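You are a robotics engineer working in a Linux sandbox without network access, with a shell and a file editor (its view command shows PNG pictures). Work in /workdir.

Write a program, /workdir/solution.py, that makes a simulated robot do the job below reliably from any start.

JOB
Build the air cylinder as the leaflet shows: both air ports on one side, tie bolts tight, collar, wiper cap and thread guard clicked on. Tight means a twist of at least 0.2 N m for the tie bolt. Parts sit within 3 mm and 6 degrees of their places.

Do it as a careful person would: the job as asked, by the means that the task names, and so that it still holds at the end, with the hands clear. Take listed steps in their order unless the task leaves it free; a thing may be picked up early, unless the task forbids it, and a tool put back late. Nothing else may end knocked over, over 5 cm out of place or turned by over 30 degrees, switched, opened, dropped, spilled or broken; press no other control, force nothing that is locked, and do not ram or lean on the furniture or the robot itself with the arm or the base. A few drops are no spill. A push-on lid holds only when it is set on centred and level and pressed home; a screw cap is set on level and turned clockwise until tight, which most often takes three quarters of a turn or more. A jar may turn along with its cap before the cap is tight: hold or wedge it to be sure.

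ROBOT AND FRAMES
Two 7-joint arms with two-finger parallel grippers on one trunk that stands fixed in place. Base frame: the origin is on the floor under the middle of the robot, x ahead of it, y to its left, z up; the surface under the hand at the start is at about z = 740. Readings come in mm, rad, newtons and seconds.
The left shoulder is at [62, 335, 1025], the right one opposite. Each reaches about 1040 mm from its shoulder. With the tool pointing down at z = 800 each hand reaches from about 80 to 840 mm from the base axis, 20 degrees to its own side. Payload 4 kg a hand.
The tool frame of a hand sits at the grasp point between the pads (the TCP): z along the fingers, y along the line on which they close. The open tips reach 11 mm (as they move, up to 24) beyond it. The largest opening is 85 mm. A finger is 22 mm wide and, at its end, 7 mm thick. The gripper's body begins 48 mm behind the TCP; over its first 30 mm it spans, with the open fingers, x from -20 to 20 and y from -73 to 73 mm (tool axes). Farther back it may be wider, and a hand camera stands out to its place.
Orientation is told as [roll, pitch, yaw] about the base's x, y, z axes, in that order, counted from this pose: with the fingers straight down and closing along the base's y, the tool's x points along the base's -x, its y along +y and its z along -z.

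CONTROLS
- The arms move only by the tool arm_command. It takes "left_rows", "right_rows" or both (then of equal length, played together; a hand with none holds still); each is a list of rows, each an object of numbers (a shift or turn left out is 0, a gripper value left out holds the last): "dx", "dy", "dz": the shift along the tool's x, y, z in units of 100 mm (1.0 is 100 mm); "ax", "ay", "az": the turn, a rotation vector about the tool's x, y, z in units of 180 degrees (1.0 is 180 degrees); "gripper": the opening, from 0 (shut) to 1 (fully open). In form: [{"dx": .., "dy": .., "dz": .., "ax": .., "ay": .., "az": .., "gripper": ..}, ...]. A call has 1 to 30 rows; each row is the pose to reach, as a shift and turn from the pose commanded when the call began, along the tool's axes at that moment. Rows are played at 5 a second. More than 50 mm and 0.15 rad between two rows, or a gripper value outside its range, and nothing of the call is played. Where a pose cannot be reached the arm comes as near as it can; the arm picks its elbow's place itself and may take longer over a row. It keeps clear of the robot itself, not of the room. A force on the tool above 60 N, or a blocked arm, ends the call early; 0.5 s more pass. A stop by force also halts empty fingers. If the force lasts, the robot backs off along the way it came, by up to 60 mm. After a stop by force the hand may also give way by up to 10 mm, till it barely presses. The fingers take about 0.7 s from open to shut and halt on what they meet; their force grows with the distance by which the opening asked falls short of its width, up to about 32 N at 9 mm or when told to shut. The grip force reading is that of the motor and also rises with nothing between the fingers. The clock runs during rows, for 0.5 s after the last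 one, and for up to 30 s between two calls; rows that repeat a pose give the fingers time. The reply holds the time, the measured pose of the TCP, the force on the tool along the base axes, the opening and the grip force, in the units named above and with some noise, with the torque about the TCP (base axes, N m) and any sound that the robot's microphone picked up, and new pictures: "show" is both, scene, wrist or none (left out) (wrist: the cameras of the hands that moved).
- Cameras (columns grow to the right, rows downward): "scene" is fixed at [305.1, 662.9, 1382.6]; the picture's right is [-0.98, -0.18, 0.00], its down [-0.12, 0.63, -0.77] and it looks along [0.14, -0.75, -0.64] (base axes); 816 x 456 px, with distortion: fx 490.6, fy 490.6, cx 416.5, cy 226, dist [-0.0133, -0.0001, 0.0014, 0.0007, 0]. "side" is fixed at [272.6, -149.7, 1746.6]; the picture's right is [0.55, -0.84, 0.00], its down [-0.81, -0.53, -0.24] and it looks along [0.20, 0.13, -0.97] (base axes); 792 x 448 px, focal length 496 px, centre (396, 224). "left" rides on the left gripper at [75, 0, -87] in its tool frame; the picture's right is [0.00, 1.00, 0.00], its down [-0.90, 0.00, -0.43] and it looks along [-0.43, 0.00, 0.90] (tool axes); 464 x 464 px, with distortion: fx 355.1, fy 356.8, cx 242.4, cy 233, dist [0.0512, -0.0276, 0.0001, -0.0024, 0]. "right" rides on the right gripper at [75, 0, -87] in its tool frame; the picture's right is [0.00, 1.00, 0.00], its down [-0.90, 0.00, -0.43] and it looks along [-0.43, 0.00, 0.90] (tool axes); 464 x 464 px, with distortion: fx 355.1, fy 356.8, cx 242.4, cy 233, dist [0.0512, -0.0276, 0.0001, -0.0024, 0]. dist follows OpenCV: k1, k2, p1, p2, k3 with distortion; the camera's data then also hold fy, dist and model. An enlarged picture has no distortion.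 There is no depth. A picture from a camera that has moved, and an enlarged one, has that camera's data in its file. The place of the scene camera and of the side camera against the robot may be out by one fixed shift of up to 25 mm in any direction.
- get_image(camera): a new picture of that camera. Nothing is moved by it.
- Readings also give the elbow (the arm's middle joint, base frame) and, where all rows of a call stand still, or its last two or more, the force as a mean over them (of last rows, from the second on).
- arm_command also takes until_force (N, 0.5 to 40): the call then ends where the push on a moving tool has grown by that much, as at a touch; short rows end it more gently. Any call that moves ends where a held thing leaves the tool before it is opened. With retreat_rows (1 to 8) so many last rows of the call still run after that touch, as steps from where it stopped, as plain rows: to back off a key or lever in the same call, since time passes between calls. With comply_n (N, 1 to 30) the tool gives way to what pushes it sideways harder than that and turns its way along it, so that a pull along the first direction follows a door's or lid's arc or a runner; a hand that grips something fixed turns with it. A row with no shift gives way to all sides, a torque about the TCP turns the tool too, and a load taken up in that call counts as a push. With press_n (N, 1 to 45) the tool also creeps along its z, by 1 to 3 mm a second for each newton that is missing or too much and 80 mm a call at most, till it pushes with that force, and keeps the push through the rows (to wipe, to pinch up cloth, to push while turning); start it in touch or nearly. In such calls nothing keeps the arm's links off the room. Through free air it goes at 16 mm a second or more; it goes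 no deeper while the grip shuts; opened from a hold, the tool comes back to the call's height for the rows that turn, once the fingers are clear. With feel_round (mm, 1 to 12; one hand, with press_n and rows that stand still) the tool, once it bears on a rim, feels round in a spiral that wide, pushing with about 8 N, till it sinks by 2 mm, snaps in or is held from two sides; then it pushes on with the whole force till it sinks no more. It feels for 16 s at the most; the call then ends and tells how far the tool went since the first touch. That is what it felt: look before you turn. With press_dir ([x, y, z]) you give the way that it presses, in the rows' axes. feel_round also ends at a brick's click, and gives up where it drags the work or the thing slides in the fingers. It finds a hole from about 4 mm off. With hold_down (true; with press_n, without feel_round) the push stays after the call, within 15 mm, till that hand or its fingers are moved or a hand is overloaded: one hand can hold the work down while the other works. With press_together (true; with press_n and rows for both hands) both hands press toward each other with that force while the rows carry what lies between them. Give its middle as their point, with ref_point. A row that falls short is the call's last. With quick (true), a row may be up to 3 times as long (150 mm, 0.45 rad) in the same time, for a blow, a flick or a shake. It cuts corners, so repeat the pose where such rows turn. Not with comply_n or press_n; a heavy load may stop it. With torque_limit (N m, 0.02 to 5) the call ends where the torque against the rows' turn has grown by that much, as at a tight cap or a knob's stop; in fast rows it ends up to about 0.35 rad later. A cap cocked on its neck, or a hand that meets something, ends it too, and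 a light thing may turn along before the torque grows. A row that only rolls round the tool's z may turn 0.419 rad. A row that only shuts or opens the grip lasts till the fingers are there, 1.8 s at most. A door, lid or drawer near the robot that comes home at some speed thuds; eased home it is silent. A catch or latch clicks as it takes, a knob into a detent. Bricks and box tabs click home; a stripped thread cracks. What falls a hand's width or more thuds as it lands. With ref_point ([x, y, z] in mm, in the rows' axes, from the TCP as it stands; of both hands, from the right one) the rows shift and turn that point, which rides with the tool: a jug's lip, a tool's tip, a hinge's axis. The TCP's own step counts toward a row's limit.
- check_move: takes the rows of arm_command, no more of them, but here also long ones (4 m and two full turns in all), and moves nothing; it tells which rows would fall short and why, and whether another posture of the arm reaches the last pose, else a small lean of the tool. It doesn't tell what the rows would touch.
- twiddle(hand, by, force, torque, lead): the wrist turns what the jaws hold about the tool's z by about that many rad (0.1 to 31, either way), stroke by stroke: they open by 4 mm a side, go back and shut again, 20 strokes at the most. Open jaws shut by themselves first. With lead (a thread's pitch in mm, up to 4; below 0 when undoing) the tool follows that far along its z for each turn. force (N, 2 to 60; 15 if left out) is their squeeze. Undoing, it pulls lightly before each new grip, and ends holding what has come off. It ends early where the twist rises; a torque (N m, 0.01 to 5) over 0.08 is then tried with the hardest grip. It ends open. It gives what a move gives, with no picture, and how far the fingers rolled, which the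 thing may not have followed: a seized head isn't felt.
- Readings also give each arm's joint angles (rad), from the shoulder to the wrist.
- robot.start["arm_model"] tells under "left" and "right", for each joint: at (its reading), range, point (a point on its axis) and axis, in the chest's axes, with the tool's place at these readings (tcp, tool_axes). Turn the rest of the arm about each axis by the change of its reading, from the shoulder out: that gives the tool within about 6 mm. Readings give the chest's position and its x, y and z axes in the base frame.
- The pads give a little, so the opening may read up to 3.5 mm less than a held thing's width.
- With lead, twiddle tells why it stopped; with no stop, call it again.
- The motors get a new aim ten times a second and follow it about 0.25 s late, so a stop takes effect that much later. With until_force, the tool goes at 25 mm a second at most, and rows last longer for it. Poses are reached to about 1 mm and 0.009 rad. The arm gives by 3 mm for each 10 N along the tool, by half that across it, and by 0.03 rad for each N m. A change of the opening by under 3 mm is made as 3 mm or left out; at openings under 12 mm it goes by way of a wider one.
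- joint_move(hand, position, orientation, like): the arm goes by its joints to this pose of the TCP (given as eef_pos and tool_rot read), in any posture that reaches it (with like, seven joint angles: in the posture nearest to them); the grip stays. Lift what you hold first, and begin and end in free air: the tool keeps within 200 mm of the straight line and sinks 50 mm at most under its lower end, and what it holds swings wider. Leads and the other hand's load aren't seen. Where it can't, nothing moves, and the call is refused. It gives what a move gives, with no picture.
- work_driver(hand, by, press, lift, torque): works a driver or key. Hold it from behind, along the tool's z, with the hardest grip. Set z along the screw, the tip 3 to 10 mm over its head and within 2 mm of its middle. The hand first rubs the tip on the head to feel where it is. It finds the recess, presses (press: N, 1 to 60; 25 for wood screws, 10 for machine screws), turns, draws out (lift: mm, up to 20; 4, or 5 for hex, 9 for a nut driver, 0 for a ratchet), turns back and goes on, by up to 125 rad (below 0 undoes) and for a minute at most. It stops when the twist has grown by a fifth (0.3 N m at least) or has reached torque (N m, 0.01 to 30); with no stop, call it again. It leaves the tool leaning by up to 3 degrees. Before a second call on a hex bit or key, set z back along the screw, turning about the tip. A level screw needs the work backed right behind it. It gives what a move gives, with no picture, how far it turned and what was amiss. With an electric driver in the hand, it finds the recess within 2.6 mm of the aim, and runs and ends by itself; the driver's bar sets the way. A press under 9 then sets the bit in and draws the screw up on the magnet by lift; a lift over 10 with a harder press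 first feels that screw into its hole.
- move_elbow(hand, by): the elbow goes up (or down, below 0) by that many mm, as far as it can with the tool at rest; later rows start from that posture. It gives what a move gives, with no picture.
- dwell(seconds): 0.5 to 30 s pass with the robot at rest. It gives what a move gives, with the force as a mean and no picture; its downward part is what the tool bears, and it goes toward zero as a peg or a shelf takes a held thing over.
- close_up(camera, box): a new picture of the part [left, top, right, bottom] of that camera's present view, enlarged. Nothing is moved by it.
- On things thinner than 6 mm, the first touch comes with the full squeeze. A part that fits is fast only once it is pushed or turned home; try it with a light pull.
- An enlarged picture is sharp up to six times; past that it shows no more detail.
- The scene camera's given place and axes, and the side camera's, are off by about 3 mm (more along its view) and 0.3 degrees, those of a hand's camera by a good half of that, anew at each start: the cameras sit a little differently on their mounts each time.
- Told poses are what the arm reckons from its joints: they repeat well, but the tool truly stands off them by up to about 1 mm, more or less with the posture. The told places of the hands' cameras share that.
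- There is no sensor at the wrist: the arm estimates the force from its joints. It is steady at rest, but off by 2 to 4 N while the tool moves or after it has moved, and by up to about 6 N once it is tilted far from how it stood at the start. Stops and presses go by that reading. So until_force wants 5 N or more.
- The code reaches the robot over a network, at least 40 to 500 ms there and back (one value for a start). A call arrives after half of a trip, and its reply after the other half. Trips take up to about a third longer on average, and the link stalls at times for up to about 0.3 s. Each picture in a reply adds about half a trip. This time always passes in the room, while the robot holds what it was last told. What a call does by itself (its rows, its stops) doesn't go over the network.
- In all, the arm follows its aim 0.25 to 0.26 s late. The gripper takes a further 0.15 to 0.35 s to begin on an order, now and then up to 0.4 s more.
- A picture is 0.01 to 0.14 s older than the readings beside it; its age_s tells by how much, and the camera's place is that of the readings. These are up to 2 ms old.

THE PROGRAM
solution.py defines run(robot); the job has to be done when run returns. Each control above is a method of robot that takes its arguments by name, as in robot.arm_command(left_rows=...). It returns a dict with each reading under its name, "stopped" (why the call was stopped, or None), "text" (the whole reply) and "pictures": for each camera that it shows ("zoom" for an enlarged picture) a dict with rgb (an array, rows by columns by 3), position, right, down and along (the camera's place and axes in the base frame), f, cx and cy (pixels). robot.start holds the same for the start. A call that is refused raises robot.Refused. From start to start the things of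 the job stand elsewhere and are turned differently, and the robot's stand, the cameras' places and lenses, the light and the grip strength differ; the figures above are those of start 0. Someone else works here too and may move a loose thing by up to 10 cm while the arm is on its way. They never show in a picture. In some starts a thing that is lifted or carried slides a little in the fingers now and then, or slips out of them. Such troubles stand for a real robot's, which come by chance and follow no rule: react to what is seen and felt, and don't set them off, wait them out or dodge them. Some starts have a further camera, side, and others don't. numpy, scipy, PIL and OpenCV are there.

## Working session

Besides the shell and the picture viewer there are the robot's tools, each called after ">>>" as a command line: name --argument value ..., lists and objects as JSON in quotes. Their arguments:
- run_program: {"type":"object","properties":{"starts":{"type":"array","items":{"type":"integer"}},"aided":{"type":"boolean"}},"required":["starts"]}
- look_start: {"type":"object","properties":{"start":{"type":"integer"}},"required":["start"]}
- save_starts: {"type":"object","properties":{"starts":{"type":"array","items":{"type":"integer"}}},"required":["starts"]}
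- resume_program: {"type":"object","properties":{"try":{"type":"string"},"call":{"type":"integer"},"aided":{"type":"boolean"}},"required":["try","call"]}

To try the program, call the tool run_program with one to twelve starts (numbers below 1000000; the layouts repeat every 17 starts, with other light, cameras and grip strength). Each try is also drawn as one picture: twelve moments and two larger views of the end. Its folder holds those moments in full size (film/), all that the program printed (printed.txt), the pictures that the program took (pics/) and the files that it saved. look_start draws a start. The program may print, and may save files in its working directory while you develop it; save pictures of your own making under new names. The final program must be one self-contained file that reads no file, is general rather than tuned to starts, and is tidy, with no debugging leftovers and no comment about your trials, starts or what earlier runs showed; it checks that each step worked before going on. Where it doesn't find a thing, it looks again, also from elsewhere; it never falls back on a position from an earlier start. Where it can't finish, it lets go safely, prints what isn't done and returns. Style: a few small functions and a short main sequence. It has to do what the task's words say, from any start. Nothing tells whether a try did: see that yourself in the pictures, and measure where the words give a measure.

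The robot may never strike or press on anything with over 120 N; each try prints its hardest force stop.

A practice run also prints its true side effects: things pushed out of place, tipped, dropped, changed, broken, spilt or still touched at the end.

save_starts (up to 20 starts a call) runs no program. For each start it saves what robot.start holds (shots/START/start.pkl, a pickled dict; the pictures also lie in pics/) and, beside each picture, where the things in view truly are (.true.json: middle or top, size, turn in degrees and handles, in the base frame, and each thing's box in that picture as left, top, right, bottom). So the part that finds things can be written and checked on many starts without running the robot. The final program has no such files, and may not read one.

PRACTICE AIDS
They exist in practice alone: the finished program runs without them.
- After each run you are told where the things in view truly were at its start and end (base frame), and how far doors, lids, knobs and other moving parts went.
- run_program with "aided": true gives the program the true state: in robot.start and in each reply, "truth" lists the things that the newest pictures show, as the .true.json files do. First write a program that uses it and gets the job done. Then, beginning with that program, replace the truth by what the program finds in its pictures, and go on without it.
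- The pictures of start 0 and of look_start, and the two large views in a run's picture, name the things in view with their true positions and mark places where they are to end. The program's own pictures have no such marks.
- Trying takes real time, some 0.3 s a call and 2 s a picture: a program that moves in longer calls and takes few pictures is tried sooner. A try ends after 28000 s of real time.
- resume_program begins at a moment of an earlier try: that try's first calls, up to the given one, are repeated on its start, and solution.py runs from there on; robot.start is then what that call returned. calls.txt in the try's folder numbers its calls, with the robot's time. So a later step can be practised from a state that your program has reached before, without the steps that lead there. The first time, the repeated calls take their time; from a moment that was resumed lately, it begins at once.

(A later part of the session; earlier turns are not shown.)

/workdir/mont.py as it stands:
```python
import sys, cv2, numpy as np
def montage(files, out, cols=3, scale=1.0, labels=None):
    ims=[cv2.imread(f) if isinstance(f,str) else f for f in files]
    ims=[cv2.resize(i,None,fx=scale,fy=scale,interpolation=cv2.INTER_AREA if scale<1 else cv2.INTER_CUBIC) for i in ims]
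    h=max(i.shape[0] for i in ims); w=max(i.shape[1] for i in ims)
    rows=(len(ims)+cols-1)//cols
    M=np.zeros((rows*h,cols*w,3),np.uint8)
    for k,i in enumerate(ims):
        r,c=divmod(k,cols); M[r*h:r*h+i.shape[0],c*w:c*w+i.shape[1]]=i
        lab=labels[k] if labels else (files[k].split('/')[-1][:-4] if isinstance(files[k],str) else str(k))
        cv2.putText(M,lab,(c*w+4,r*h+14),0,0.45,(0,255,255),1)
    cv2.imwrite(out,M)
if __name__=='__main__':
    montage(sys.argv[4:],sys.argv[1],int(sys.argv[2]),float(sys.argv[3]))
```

```bash
cd /workdir; cat dev.py build.py sf.py lg.sh ed.py; ls runs | tail -20; nproc; free -g
```

```text
# ================= development only
import time as _time, pickle as _pickle, base64 as _b64, traceback as _tb, os as _os
np.set_printoptions(precision=2, suppress=True, linewidth=250)
_LOG = open('log.txt', 'w'); _S = dict(calls=0, t=0, depth=0)
def log(*a): print(*a, file=_LOG, flush=True)
def _deg(Q): return np.degrees([-Q[1, 2], Q[0, 2], heading(Q)]).round(1)
class _Robot:
    def __init__(s, r): s.r = r; s.start = r.start; s.Refused = r.Refused
    def __getattr__(s, name):
        def call(**kw):
            _S['calls'] += 1
            try: r = getattr(s.r, name)(**kw)
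            except s.r.Refused as e:
                log(f"  #{_S['calls']} {name} REFUSED {e}"); raise
            _S.setdefault('replies', {})[_S['calls']] = (name, {k: ({c: {x: y for x, y in p.items() if x != 'rgb'} for c, p in v.items()} if k == 'pictures' else v) for k, v in r.items()})
            _S['t'] = r.get('t', _S['t']); h = kw.get('hand') or kw.get('camera') or ('left' if 'left_rows' in kw else 'right')
            if name in ('close_up', 'get_image'): log(f"  #{_S['calls']} {name} {h}")
            else:
                extra = ' '.join(f'{k}={kw[k]}' for k in ('until_force', 'press_n', 'by') if k in kw)
                log(f"  #{_S['calls']} {name[:5]} {h[0]} t{r['t']} n{len(kw.get(h + '_rows', []))} {extra} p{r[h + '_eef_pos']} F{r[h + '_force']} w{r[h + '_width']}",
                    *([f"rolled {r['fingers rolled']}"] if 'fingers rolled' in r else []), *(['STOP ' + r['stopped'][:70]] if r['stopped'] else []), *([f"HEARD {r['heard']}"] if r.get('heard') else []))
            return r
        return call
_read = Arm.read
def _read2(self, reply, aim=None):
    old = getattr(self, 'aim', None)
    try: return _read(self, reply, aim)
    finally:
        if aim and old and not reply['stopped']: _S.setdefault('errs', []).append((np.linalg.norm(aim[0] - old[0]), *(self.at - aim[0]), *Rotation.from_matrix(self.R @ aim[1].T).as_rotvec()))
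        if 'short' in reply['text'] or 'not reach' in reply['text']: log('   TEXT', [l for l in reply['text'].split('\n') if 'short' in l])
Arm.read = _read2
_fit = View.fit
def _fit2(self, shape, at, Q, *a, **k):
    r = _fit(self, shape, at, Q, *a, **k); name = ([n for n in SHAPES if SHAPES[n] is shape] + ['tie bolt'])[0]; p = Part(name, r[0], r[1])
    try: extra = f'col {colour_match(self, p):.2f} vis {self.in_sight(p):.2f}'
    except Exception: extra = ''
    log(f"    fit {name} {r[0]} moved {r[0] - at} rot {_deg(r[1])} score {r[2]:.2f} {extra}")
    _S.setdefault('fits', []).append((_S['calls'], name, at, Q, r[0], r[1], r[2], self.eye, self.axes, self.grey, np.packbits(self.hidden)))
    return r
View.fit = _fit2
_search = View.search
def _search2(self, shape, at, Q, reach, pivot=np.inf):
    r = _search(self, shape, at, Q, reach, pivot)
    if pivot < 1000:
        log(f'    tip search {reach} moved {r[0] - at} score {r[1]:.2f}')
        if reach < 5: _S.setdefault('fits', []).append((_S['calls'], 'tip', at, Q, r[0], Q, r[1], self.eye, self.axes, self.grey, np.packbits(self.hidden)))
    return r
View.search = _search2
def _wrap(name, show):
    f = globals()[name]
    def g(*a, **k):
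        log(f'>> {name}', show(*a, **k)); r = f(*a, **k)
        if name in ('inspect',): log(f'<< {name}', r and (r.at - a[1]().at, _deg(r.Q @ a[1]().Q.T)))
        if name in ('survey',):
            log('<< survey missing', r, 'rack', a[0].bench.rack[0], '; '.join(f'{p.name} {p.at.round()} {tilt(p.Q):.2f}' for p in a[0].bench.built + a[0].bench.loose))
        if name == 'calibrate': log('<< cal', a[1].correction)
        if name == 'measure_load': log('<< load', a[0].load.at, 'world tilt', _deg(a[0].held().Q))
        if name == 'measure_tip': log('<< tip', a[0].held().at, _S.get('last_search'))
        if name == 'screw': log('<< screw', r)
        return r
    globals()[name] = g
def _lean(plan, part): return round(float(np.arccos(-tool_pose(plan.grasp, part)[1][2, 2])), 2)
_wrap('pick', lambda c, part, plan: f'{part.name} {part.at} {plan.arm.hand} cost {plan.cost:.1f} lean {_lean(plan, part)} rise {plan.rise:.0f}')
_wrap('put', lambda c, plan, goal, entry, r: f'goal {goal().at} entry {entry:.0f}')
for _n in ('inspect', 'survey', 'calibrate', 'measure_load', 'measure_tip', 'screw', 'press_home', 'set_aside'): _wrap(_n, lambda *a, **k: '')
_persist = persist
def _dump(cell):
    b = cell.bench; P = lambda L: [(p.name, p.at.tolist(), p.Q.tolist()) for p in L]
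    return dict(rack=[x.tolist() for x in b.rack], leaflet=[x.tolist() for x in b.leaflet], loose=P(b.loose), built=P(b.built),
                arms=[(a.correction.tolist(), a.grey.tolist(), a.mount.tolist(), {k: a.lens[k] for k in ('f', 'cx', 'cy')}) for a in cell.arms])
def persist(cell, task, *args):
    _S['step'] = _S.get('step', -1) + 1
    if RESUME and _S['step'] < RESUME['step']: return
    if RESUME and _S['step'] == RESUME['step']:
        b = cell.bench; P = lambda L: [Part(n, np.array(a), np.array(Q)) for n, a, Q in L]
        b.rack, b.leaflet = [tuple(map(np.array, RESUME[k])) for k in ('rack', 'leaflet')]; b.loose, b.built = P(RESUME['loose']), P(RESUME['built'])
        for a, (c, g, m, l) in zip(cell.arms, RESUME['arms']): a.correction, a.grey, a.mount = np.array(c), np.array(g), np.array(m)
    log(f"==== step {_S['step']} {task.__name__} {args} call {_S['calls']} t {_S['t']} real {_time.time() - _S['t0']:.0f}")
    if cell.bench.rack: _S.setdefault('states', {})[_S['step']] = dict(_dump(cell), step=_S['step'], call=_S['calls'])
    if _S['step'] > LAST: raise Trouble('stop')
    if task is tighten and SKIP: return
    return _persist(cell, task, *args)
_print = print
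def print(*a, **k):
    if 'file' not in k: log('!!', *a); _print(f"[{_S.get('step')}#{_S['calls']}]", str(a[0])[:90])
    else: _print(*a, **k)
_run = run
_judge = judge
def judge(view, part, reach):
    r = _judge(view, part, reach)
    if reach in (0.7, 2.5) and _S.get('judged') is not None: _S['judged'].append((r[0], r[1], view))
    return r
_inspect = inspect
def inspect(cell, goal):
    _S['judged'] = []; r = _inspect(cell, goal)
    judged, _S['judged'] = _S['judged'], None
    if judged:
        s, p, v = max(judged, key=lambda t: t[0]); log(f'   judged {s:.2f} dz {p.at[2] - goal().at[2]:.1f} col {colour_match(v, p):.2f} vis {v.in_sight(p):.2f}')
        if r is None: _S.setdefault('fits', []).append((_S['calls'], p.name, goal().at, p.Q, p.at, p.Q, s, v.eye, v.axes, v.grey, np.packbits(v.hidden)))
    return r
def run(robot):
    _S['t0'] = _time.time()
    if RESUME:
        _S['calls'] = RESUME['call']
        robot.start['pictures'] = {h: dict(RESUME['arms'][i][3], rgb=np.zeros((464, 464, 3))) for i, h in enumerate(('left', 'right'))}
    try: _run(_Robot(robot))
    except Exception:
        log(_tb.format_exc()); _print(_tb.format_exc()[-500:])
    _pickle.dump({k: _S.get(k) for k in ('fits', 'states', 'errs', 'replies')}, open('dev.pkl', 'wb'))
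    import resource; _print('MB', resource.getrusage(resource.RUSAGE_SELF).ru_maxrss // 1024, 't', _S['t'], 'real', round(_time.time() - _S['t0']), 'calls', _S['calls'])
# usage: build.py [final] [skip] [last=N] [resume=runs/dir:step]
import sys,glob,pickle
a=dict((x.split('=')+[1])[:2] for x in sys.argv[1:])
s=''.join(open(f).read() for f in sorted(glob.glob('/workdir/src/*.py')))
if 'final' not in a:
    res=None
    if 'resume' in a:
        d,k=a['resume'].split(':'); res=pickle.load(open(d+'/dev.pkl','rb'))['states'][int(k)]; print('resume at call',res['call'])
    s+=f"\n\nSKIP={'skip' in a}; LAST={a.get('last',99)}; RESUME={res!r}\n"+open('/workdir/dev.py').read()
    if 'extra' in a: s+=open(a['extra']).read()
compile(s,'solution.py','exec'); open('/workdir/solution.py','w').write(s); print(len(s.split('\n')),'lines')
# show fits: sf.py runs/dir [from] [to] [name]
import sys,ol,pickle,cv2,numpy as np,glob
from mont import montage
g=ol.src()
def fits(d,lo=0,hi=1e9,name=''):
    D=pickle.load(open(d+'/dev.pkl','rb')); zs=sorted(glob.glob(d+'/pics/*zoom.png'),key=lambda f:int(f.split('/')[-1].split('_')[0]))
    calls=[int(l.split()[0].strip('#')) for l in open(d+'/log.txt') if l.split()[1:2]==['close_up']]
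    zs=zs[len(zs)-len(calls):]
    for f in D['fits']:
        if lo<=f[0]<=hi and name in f[1] and f[0] in calls:
            v=g['View'](ol.load(zs[calls.index(f[0])])); v.eye,v.axes,v.grey=f[7:10]; v.hidden=np.unpackbits(f[10])[:v.hidden.size].reshape(v.hidden.shape).copy()
            yield f,v
if __name__=='__main__':
    ims,labs=[],[]
    for spec in sys.argv[1:]:
        a=spec.split(':'); d=glob.glob('runs/'+a[0].replace('_','_*')+'*')[0]
        for f,v in fits(d,int(a[1]) if a[1:] else 0,int(a[2]) if a[2:] else int(a[1]) if a[1:] else 1e9,a[3] if a[3:] else ''):
            im=ol.draw(v,[(g['SHAPES']['tie bolt'] if f[1]=='tip' else g['Part'](f[1],f[4],f[5]).gauge,f[4],f[5],(0,255,0))],1.0)
            cs=cv2.findContours(v.hidden,cv2.RETR_EXTERNAL,cv2.CHAIN_APPROX_SIMPLE)[0]; cv2.drawContours(im,cs,-1,(0,0,255),1)
            ims.append(im); labs.append(f'{a[0]} #{f[0]} {f[1]} {f[6]:.2f}')
    n=len(ims); montage(ims,'m1.png',min(n,3 if n<=9 else 4),1.0 if n<=9 else 0.8,labs); print(n)
#!/bin/bash
# lg.sh run_start from to
d=$(ls -d runs/${1/_/_start})
awk -v a=$2 -v b=$3 '/^  #/{c=substr($1,2)+0} c>=a && c<=b' $d/log.txt | sed -e 's/arm_c/c/; s/until_force=/uf/; s/  */ /g' | cut -c1-${4:-170}
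def sub(p,a,b,n=1):
    s=open(p).read(); assert a in s,(p,a); open(p,'w').write(s.replace(a,b) if n==0 else s.replace(a,b,n))
def between(p,a,b,new):
    s=open(p).read(); i=s.index(a); j=s.index(b,i) if b else len(s); open(p,'w').write(s[:i]+new+s[j:])
A_,B_,C_,D_,E_,F_,G_,H_=['/workdir/src/'+n for n in ('a_geometry.py','b_view.py','c_find.py','d_bench.py','e_arm.py','f_plan.py','g_moves.py','h_job.py')]
030_start36
030_start37
031_start34
032_start34
032_start35
032_start36
032_start37
033_start34
033_start35
033_start36
033_start37
034_start36
035_start38
035_start39
035_start40
035_start41
036_start43
036_start44
036_start45
036_start48
2
               total        used        free      shared  buff/cache   available
Mem:               3           0           3           0           0           3
Swap:              0           0           0
```

```bash
cd /workdir; ./lg.sh 036_43 440 520 200
```

```text
 #440 c r t1158.3 n3 p[416.9, 30.3, 1119.0] F[-0.4, -0.8, 0.3] w24.8
 #441 close_up right
 #442 c r t1159.7 n2 p[435.4, 47.2, 1119.1] F[-1.9, -2.5, 0.2] w24.8
 #443 close_up right
 tip search 15 moved [1.2 3.6 0. ] score 0.25
 tip search 2 moved [ 0.1 -0.2 0. ] score 0.35
<< tip [436.09 50.35 952.06] None
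<< load [ -8.68 -2.13 166.83] world tilt [ 1.2 -0.4 -31.2]
 #444 close_up right
 fit head [467.43 77.77 871.54] moved [1.24 0.25 0.54] rot [ -0. -0. 178.5] score 0.69 col 0.95 vis 0.99
 #445 c r t1161.6 n2 p[437.2, 49.0, 1112.5] F[-1.4, 0.0, -0.2] w24.8
 #446 c r t1168.2 n30 uf6 p[437.4, 49.1, 1023.8] F[-1.6, 0.2, 0.7] w24.8
 #447 c r t1175.2 n30 uf6 p[436.1, 47.9, 937.7] F[-0.6, -1.1, 1.5] w24.5 STOP stopped in row 30 (right hand): the force on the tool changed by as mu
 #448 c r t1177.1 n4 p[437.0, 48.5, 937.5] F[-0.8, -2.0, 0.5] w39.1
 #449 c r t1178.8 n5 p[436.8, 48.4, 962.8] F[0.3, -1.5, 0.5] w39.1
>> inspect 
 #450 c r t1180.0 n2 p[437.4, 48.6, 971.6] F[-0.5, -0.8, 1.3] w39.1
 #451 joint r t1186.6 n0 p[437.0, 3.7, 1033.4] F[0.1, 0.0, 0.6] w39.1
 #452 c r t1188.5 n2 uf12 p[436.9, 3.7, 1033.2] F[0.2, 0.0, 0.7] w85.3
 #453 close_up right
 fit head [467.48 78.43 871.17] moved [0.05 0.66 0.17] rot [ 0. 0. 178.4] score 0.67 col 0.71 vis 0.87
 #454 close_up right
 fit tie bolt [435.13 48.58 771.03] moved [-1.11 -0.91 1.03] rot [ -0. 0.4 178.4] score 0.68 col 0.99 vis 1.00
<< inspect (array([-1.51, -0.71, 1.03]), array([-0. , 0.4, 0. ]))
 judged 0.66 dz 0.0 col 0.99 vis 1.00
==== step 14 mount ('tie bolt', 30, 2) call 454 t 1188.5 real 504
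>> pick tie bolt [ 567.46 -168.16 745.5 ] right cost 1.1 lean 0.15 rise 0
 #455 joint r t1199.8 n0 p[567.0, -169.9, 972.2] F[-0.9, -1.8, 1.2] w85.3
 #456 c r t1201.1 n2 uf12 p[566.6, -170.2, 962.5] F[-1.3, -1.6, 1.3] w39.1
 #457 close_up right
 fit tie bolt [ 566.66 -168.51 746.11] moved [-0.8 -0.35 0.61] rot [0. 0. 0.] score 0.50 col 0.99 vis 1.00
 #458 c r t1202.5 n2 p[565.9, -170.6, 953.0] F[-0.5, -0.1, 2.2] w39.1
 #459 c r t1205.7 n12 uf6 p[566.0, -171.0, 912.4] F[1.4, -0.2, 1.6] w39.1
 #460 c r t1207.8 n4 p[566.1, -171.0, 912.7] F[1.5, -0.1, 1.9] w24.8
 #461 c r t1209.7 n6 p[566.1, -170.7, 932.9] F[0.2, -2.7, -0.6] w24.8
 #462 c r t1211.2 n4 p[566.1, -170.6, 963.4] F[-0.5, -3.2, -1.1] w24.8
>> put goal [498.33 107.56 770. ] entry 940
 #463 c r t1213.1 n6 p[565.7, -170.0, 1127.1] F[-0.4, -1.0, 1.4] w24.8
 #464 joint r t1217.2 n0 p[496.6, 106.2, 1127.2] F[-2.8, 0.2, 1.6] w24.8
 #465 c r t1218.3 n2 uf12 p[496.6, 105.9, 1119.6] F[-2.0, -1.1, 0.4] w24.8
>> measure_load 
 #466 close_up right
 fit tie bolt [497.53 107.11 952.38] moved [-0.49 -0.04 -0.61] rot [ -0.2 0.1 -31.6] score 0.53 col 0.95 vis 0.67
>> measure_tip 
 #467 c r t1219.9 n2 p[514.8, 122.6, 1119.1] F[-1.2, -0.4, -0.7] w24.8
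 #468 close_up right
 #469 c r t1221.5 n3 p[478.2, 88.2, 1118.9] F[-0.2, -1.9, -0.3] w24.8
 #470 close_up right
 #471 c r t1222.8 n2 p[497.1, 105.5, 1119.1] F[-1.4, -0.4, -0.1] w24.8
 #472 close_up right
 tip search 15 moved [-1.8 -0. 0. ] score 0.50
 tip search 2 moved [0.1 0.4 0. ] score 0.65
<< tip [496.33 107.11 951.9 ] None
<< load [-23.79 -2.2 165.5 ] world tilt [ -0. 0.8 -31.6]
 #473 close_up right
 fit head [467.36 78.12 871.16] moved [-0.12 -0.31 0.16] rot [ -0. 0. 178.3] score 0.65 col 0.98 vis 0.73
 #474 c r t1224.6 n2 p[496.9, 105.5, 1112.6] F[-2.1, -0.6, 1.2] w24.8
 #475 c r t1229.2 n30 uf6 p[496.8, 105.3, 1064.4] F[-0.6, -1.8, -0.2] w24.8 STOP stopped in row 19 (right hand): the force on the tool changed by as mu
 #476 c r t1231.5 n8 p[496.3, 105.0, 1120.3] F[-1.0, -0.5, -0.9] w24.8
>> measure_load 
 #477 close_up right
 fit tie bolt [497.74 106.1 952.85] moved [-0.01 -0.11 -0.25] rot [ -0.2 0. -31.6] score 0.53 col 0.93 vis 0.66
>> measure_tip 
 #478 c r t1233.0 n2 p[515.3, 122.0, 1120.3] F[1.1, -1.7, -1.2] w24.8
 #479 close_up right
 #480 c r t1234.6 n3 p[478.3, 88.1, 1120.1] F[-0.3, -0.9, -0.9] w24.8
 #481 close_up right
 #482 c r t1235.9 n2 p[496.4, 105.4, 1120.9] F[0.5, -1.2, 2.3] w24.8
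 #483 close_up right
 tip search 15 moved [-1.2 -1.2 0. ] score 0.47
 tip search 2 moved [0.4 0.1 0. ] score 0.64
<< tip [497.16 105.52 953.46] None
<< load [-25.23 -1.88 165.52] world tilt [ -0.6 0.3 -31.6]
 #484 close_up right
 fit head [467.1 78.08 871.24] moved [-0.26 -0.04 0.24] rot [ -0. 0. 178.2] score 0.63 col 0.98 vis 0.72
 #485 c r t1237.8 n2 p[496.5, 104.9, 1113.7] F[-2.1, -2.4, 0.6] w24.8
 #486 c r t1242.3 n30 uf6 p[496.9, 105.0, 1065.4] F[-2.0, -0.6, 3.0] w24.8 STOP stopped in row 19 (right hand): the force on the tool changed by as mu
 #487 c r t1244.6 n8 p[496.5, 104.9, 1119.0] F[-0.1, -1.2, 0.8] w24.8
>> measure_load 
 #488 close_up right
 fit tie bolt [498.15 107.38 952.02] moved [0.09 0.04 0.44] rot [ 0.2 -0. -32. ] score 0.54 col 0.92 vis 0.64
>> measure_tip 
 #489 c r t1246.1 n2 p[514.7, 122.3, 1119.1] F[-1.2, -1.3, -1.0] w24.8
 #490 close_up right
 #491 c r t1247.7 n3 p[477.8, 87.7, 1120.2] F[-0.3, -0.6, 1.2] w24.8
 #492 close_up right
 #493 c r t1249.1 n2 p[496.6, 105.0, 1119.1] F[-0.5, -1.4, -0.1] w24.8
 #494 close_up right
 tip search 15 moved [-0.6 -0.6 0. ] score 0.49
 tip search 2 moved [0.1 0.1 0. ] score 0.63
<< tip [497.75 106.98 952.12] None
<< load [-25.76 -1.82 164.99] world tilt [ 0.1 0.2 -32. ]
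 #495 close_up right
 fit head [467.26 77.92 871.35] moved [ 0.16 -0.16 0.35] rot [ -0. 0. 178.2] score 0.66 col 0.98 vis 0.68
 #496 c r t1250.9 n2 p[495.8, 105.4, 1112.2] F[0.6, -1.5, 0.0] w24.8
 #497 c r t1255.4 n30 uf6 p[496.3, 105.6, 1065.1] F[-0.5, 0.0, -0.1] w24.8 STOP stopped in row 19 (right hand): the force on the tool changed by as mu
 #498 c r t1257.7 n8 p[495.6, 105.0, 1118.8] F[-1.6, -2.0, 0.2] w24.8
!! Trouble: the tie bolt does not go in
 #499 c r t1258.8 n2 p[495.7, 105.0, 1126.4] F[0.4, -1.5, -1.1] w24.8
 #500 joint r t1262.8 n0 p[566.3, -171.0, 1127.0] F[0.1, -0.6, 1.0] w24.8
 #501 c r t1270.3 n6 uf12 p[566.4, -171.1, 962.5] F[1.6, -0.4, -0.4] w24.5
 #502 c r t1272.1 n19 uf6 p[566.5, -171.2, 952.8] F[-1.3, -1.3, 1.5] w24.5 STOP stopped in row 6 (right hand): the force on the tool changed by as muc
 #503 c r t1273.9 n4 p[566.5, -171.1, 952.9] F[-1.3, -1.4, 1.5] w39.1
 #504 c r t1275.6 n5 p[566.0, -171.5, 978.2] F[0.0, -0.7, -0.5] w39.1
>> survey 
 #505 joint r t1279.7 n0 p[239.6, -330.5, 1120.2] F[0.3, -0.7, 1.8] w39.1
 #506 c r t1281.6 n2 uf12 p[239.8, -330.4, 1120.1] F[0.3, -0.7, 1.8] w85.3
 #507 joint l t1284.5 n0 p[419.6, 179.1, 1079.2] F[-0.3, -2.0, 0.6] w85.3
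 #508 c l t1285.6 n2 uf12 p[419.8, 180.0, 1079.4] F[0.4, -1.7, 1.3] w85.3
 #509 get_image left
 #510 joint l t1288.5 n0 p[669.5, 180.2, 1079.0] F[-0.1, -1.5, 1.1] w85.3
 #511 c l t1289.6 n2 uf12 p[669.4, 180.2, 1079.5] F[-0.3, -1.4, 1.2] w85.3
 #512 get_image left
 #513 joint l t1293.2 n0 p[419.6, -80.1, 1079.4] F[0.6, -1.3, 1.1] w85.3
 #514 c l t1294.3 n2 uf12 p[420.0, -79.9, 1079.2] F[0.6, -1.2, 1.2] w85.3
 #515 get_image left
 #516 joint l t1298.8 n0 p[239.6, 330.1, 1120.0] F[0.4, -1.0, 0.5] w85.3
 #517 c l t1299.9 n2 uf12 p[239.9, 330.1, 1119.9] F[0.4, -1.0, 0.6] w85.3
 #518 joint r t1303.0 n0 p[669.8, -99.5, 1078.6] F[0.5, -2.1, 0.3] w85.3
 #519 c r t1304.1 n2 uf12 p[669.5, -99.8, 1079.1] F[0.4, -1.2, 0.4] w85.3
 #520 get_image right
```

```bash
cd /workdir; python3 sf.py 036_43:440:500
```

```text
14
```

View /workdir/m1.png

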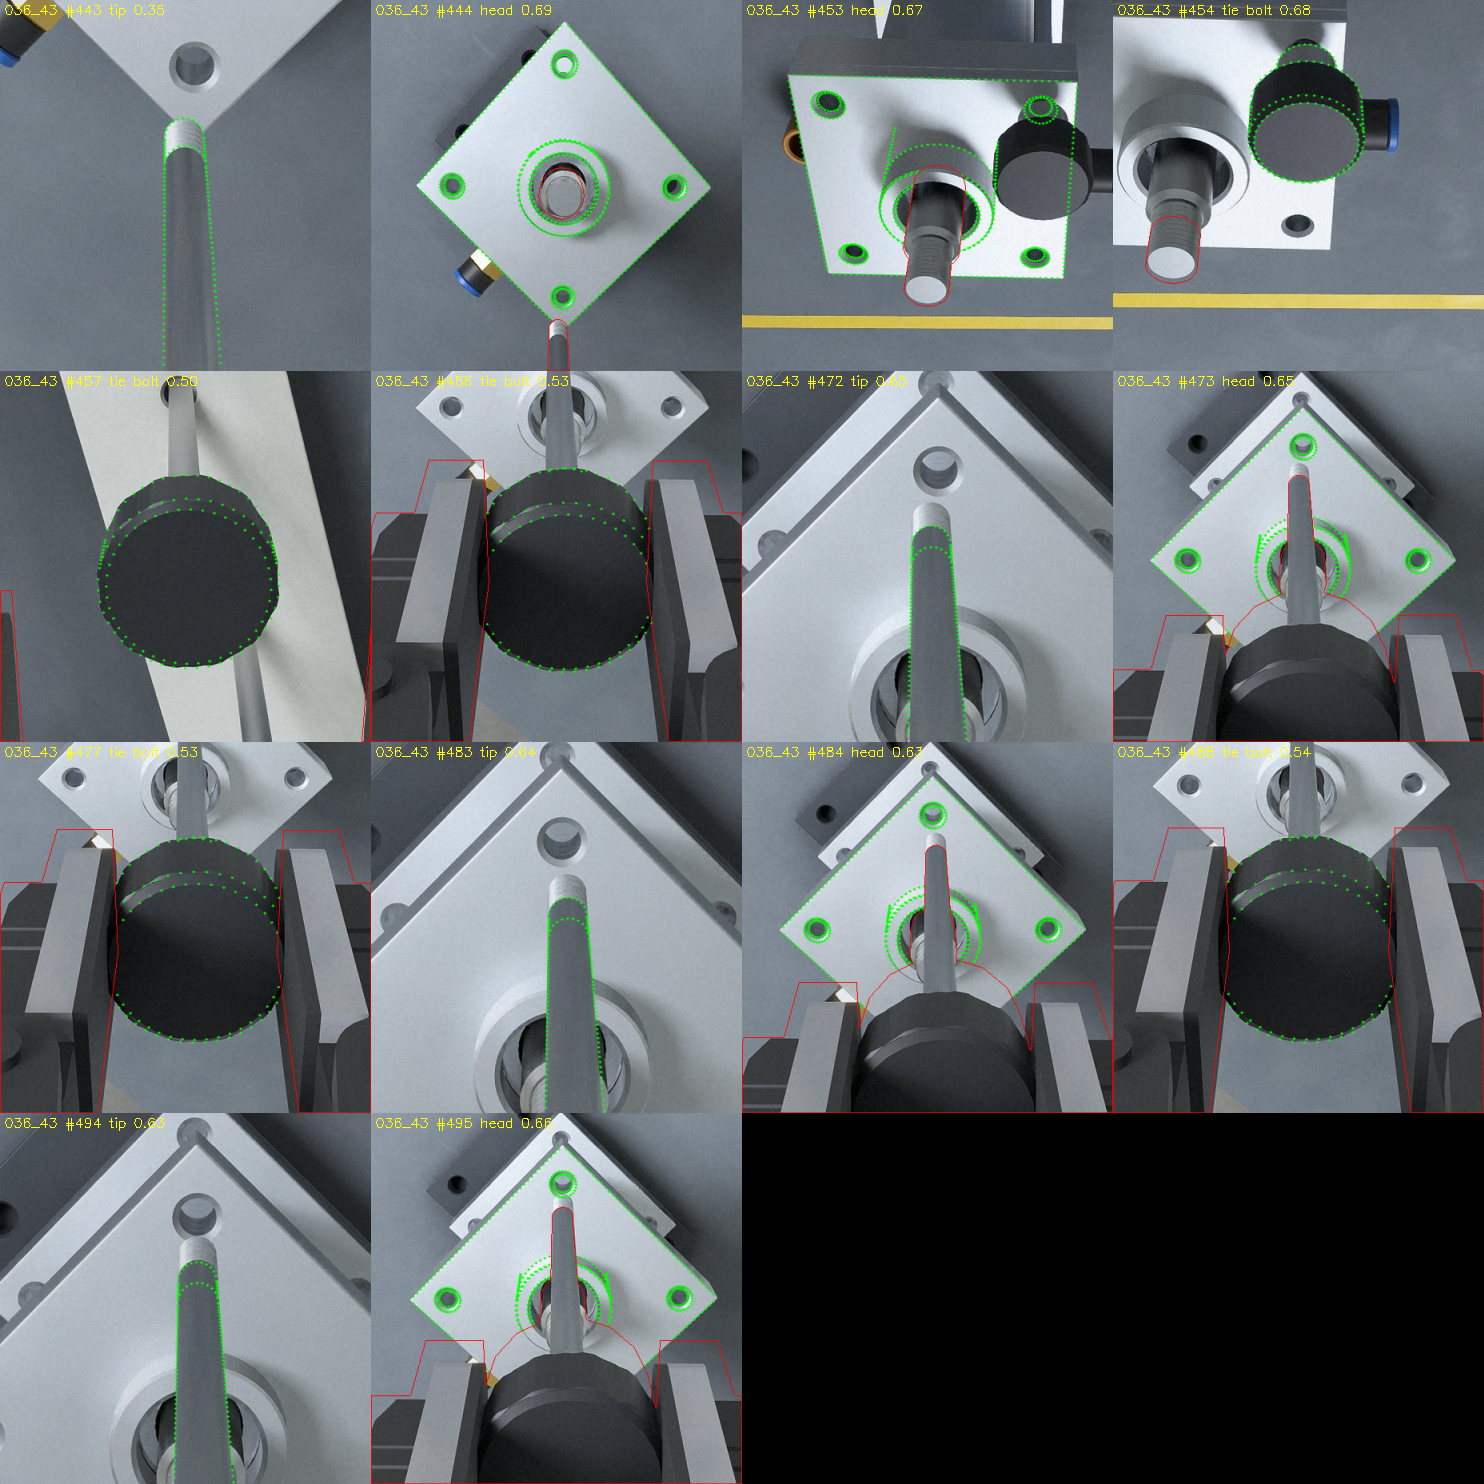

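```bash
cd /workdir; grep -n -E '!!|====' runs/036_start48/log.txt | cut -c1-200 | tail -32; python3 sf.py 036_48:420:630:tip; cat slips.py; python3 slips.py 28
```

```text
1:==== step 0 get_ready () call 0 t 0 real 0
75:==== step 1 mount ('barrel seal', 34) call 59 t 178.4 real 83
117:==== step 2 mount ('bumper ring', 40) call 87 t 265.9 real 114
153:==== step 3 mount ('piston rod', 24.5) call 110 t 327.8 real 136
196:==== step 4 mount ('piston seal', 53.7) call 139 t 406.0 real 163
236:==== step 5 mount ('guide ring', 63) call 166 t 482.4 real 192
273:==== step 6 mount ('magnet ring', 73) call 190 t 556.3 real 219
323:==== step 7 mount ('piston seal', 81) call 226 t 673.4 real 282
364:==== step 8 mount ('piston disc', 89.7) call 254 t 765.1 real 338
400:==== step 9 mount ('collar', 98) call 277 t 824.0 real 359
463:==== step 10 mount ('barrel', 38) call 320 t 930.6 real 402
507:==== step 11 mount ('stepped seal', 128) call 350 t 1013.3 real 432
542:==== step 12 mount ('head', 131) call 372 t 1071.8 real 454
584:==== step 13 mount ('tie bolt', 30, 0) call 400 t 1153.5 real 484
631:==== step 14 mount ('tie bolt', 30, 2) call 430 t 1224.3 real 514
703:!! Trouble: the tie bolt does not go in
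798:==== step 15 mount ('tie bolt', 30, 1) call 545 t 1462.3 real 614
852:==== step 16 mount ('tie bolt', 30, 3) call 581 t 1533.8 real 645
924:!! Trouble: the tie bolt does not go in
983:!! Trouble: stopped in row 14 (right hand): the arm was blocked (upper arm on something outside); the commanded pose is now the measured one
1024:!! Trouble: a tie bolt is not found
1077:!! Trouble: stopped in row 14 (right hand): the arm was blocked (upper arm on something outside); the commanded pose is now the measured one
1131:!! Trouble: stopped in row 17 (right hand): the arm was blocked (upper arm on something outside); the commanded pose is now the measured one
1185:!! Trouble: stopped in row 17 (right hand): the arm was blocked (upper arm on something outside); the commanded pose is now the measured one
1239:!! Trouble: stopped in row 13 (right hand): the arm was blocked (upper arm on something outside); the commanded pose is now the measured one
1293:!! Trouble: stopped in row 14 (right hand): the arm was blocked (upper arm on something outside); the commanded pose is now the measured one
1294:!! Not done: set in tie bolt 4; tighten the tie bolts; mount the guide bush; mount the wiper cap; mount the thread guard
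8
import glob,re,sys
for d in sorted(glob.glob('runs/*')):
    if int(d[5:8])<int(sys.argv[1]): continue
    try: L=open(d+'/log.txt').read().split('\n')
    except: continue
    for i,l in enumerate(L):
        if 'slipped' in l and l.startswith('!!'):
            j=max(k for k in range(i) if L[k].startswith('>> pick')); calls=[x for x in L[j:i] if x.startswith('  #') and ' p[' in x]
            name=l.split('the ')[1].split(' slipped')[0]
            P=lambda x:[float(v) for v in re.search(r'p\[(.*?)\]',x).group(1).split(',')]; T=lambda x:float(re.search(r' t([\d.]+)',x).group(1))
            g=[k for k,x in enumerate(calls) if 'until_force=6' in x][0]+1
            s=[x for x in L[i:] if x.startswith('<< survey')][:1]
            found=s and [p for p in s[0].split('; ') if name in p]
            print(d[5:],name,'from',P(calls[g]),'at',P(calls[-2]),f'dt {T(calls[-2])-T(calls[g]):.1f}',calls[-2].split()[1],'thud' if 'thud' in ''.join(calls[-3:]) else '', '->',s and s[0].split('rack')[0][10:],found and found[-1][-32:])
032_start35 guide ring from [445.0, -113.5, 765.2] at [373.8, -179.6, 957.8] dt 10.6 joint thud -> missing []  de ring [ 375. -187.  740.] 0.00
032_start35 magnet ring from [432.2, 180.1, 765.2] at [432.5, 180.0, 785.1] dt 1.7 arm_c  -> missing []  agnet ring [426. 170. 740.] 0.00
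032_start35 stepped seal from [585.6, 155.8, 767.9] at [450.1, 56.1, 986.5] dt 24.4 arm_c thud -> missing ['stepped seal']  740.] base [450.  55. 740.] 0.00
033_start35 magnet ring from [350.4, 183.4, 765.1] at [350.2, 183.9, 910.4] dt 4.8 arm_c  -> missing []  agnet ring [343. 179. 740.] 0.00
033_start35 magnet ring from [350.0, 183.8, 764.9] at [348.1, 184.0, 933.2] dt 15.2 arm_c thud -> [] []
035_start39 head from [849.1, -357.5, 794.0] at [849.6, -357.7, 813.9] dt 2.0 arm_c  -> missing []  head [ 854. -356.  740.] 0.00
035_start39 head from [849.5, -358.0, 794.2] at [824.6, -256.4, 1016.1] dt 7.6 joint thud -> missing []  head [ 831. -263.  740.] 0.00
035_start40 base from [622.8, -230.5, 769.6] at [622.8, -231.2, 961.3] dt 6.5 arm_c thud -> missing []   ] base [ 622. -231.  740.] 0.00
035_start40 base from [622.2, -229.6, 769.2] at [623.3, -230.8, 790.8] dt 2.0 arm_c  -> missing []   ] base [ 622. -230.  740.] 0.00
035_start40 barrel from [738.3, 298.6, 844.3] at [718.9, 267.1, 1070.1] dt 11.3 joint thud -> [] []
036_start45 magnet ring from [439.6, 284.7, 765.8] at [439.3, 284.5, 785.7] dt 2.1 arm_c  -> missing []  agnet ring [443. 291. 740.] 0.00
```

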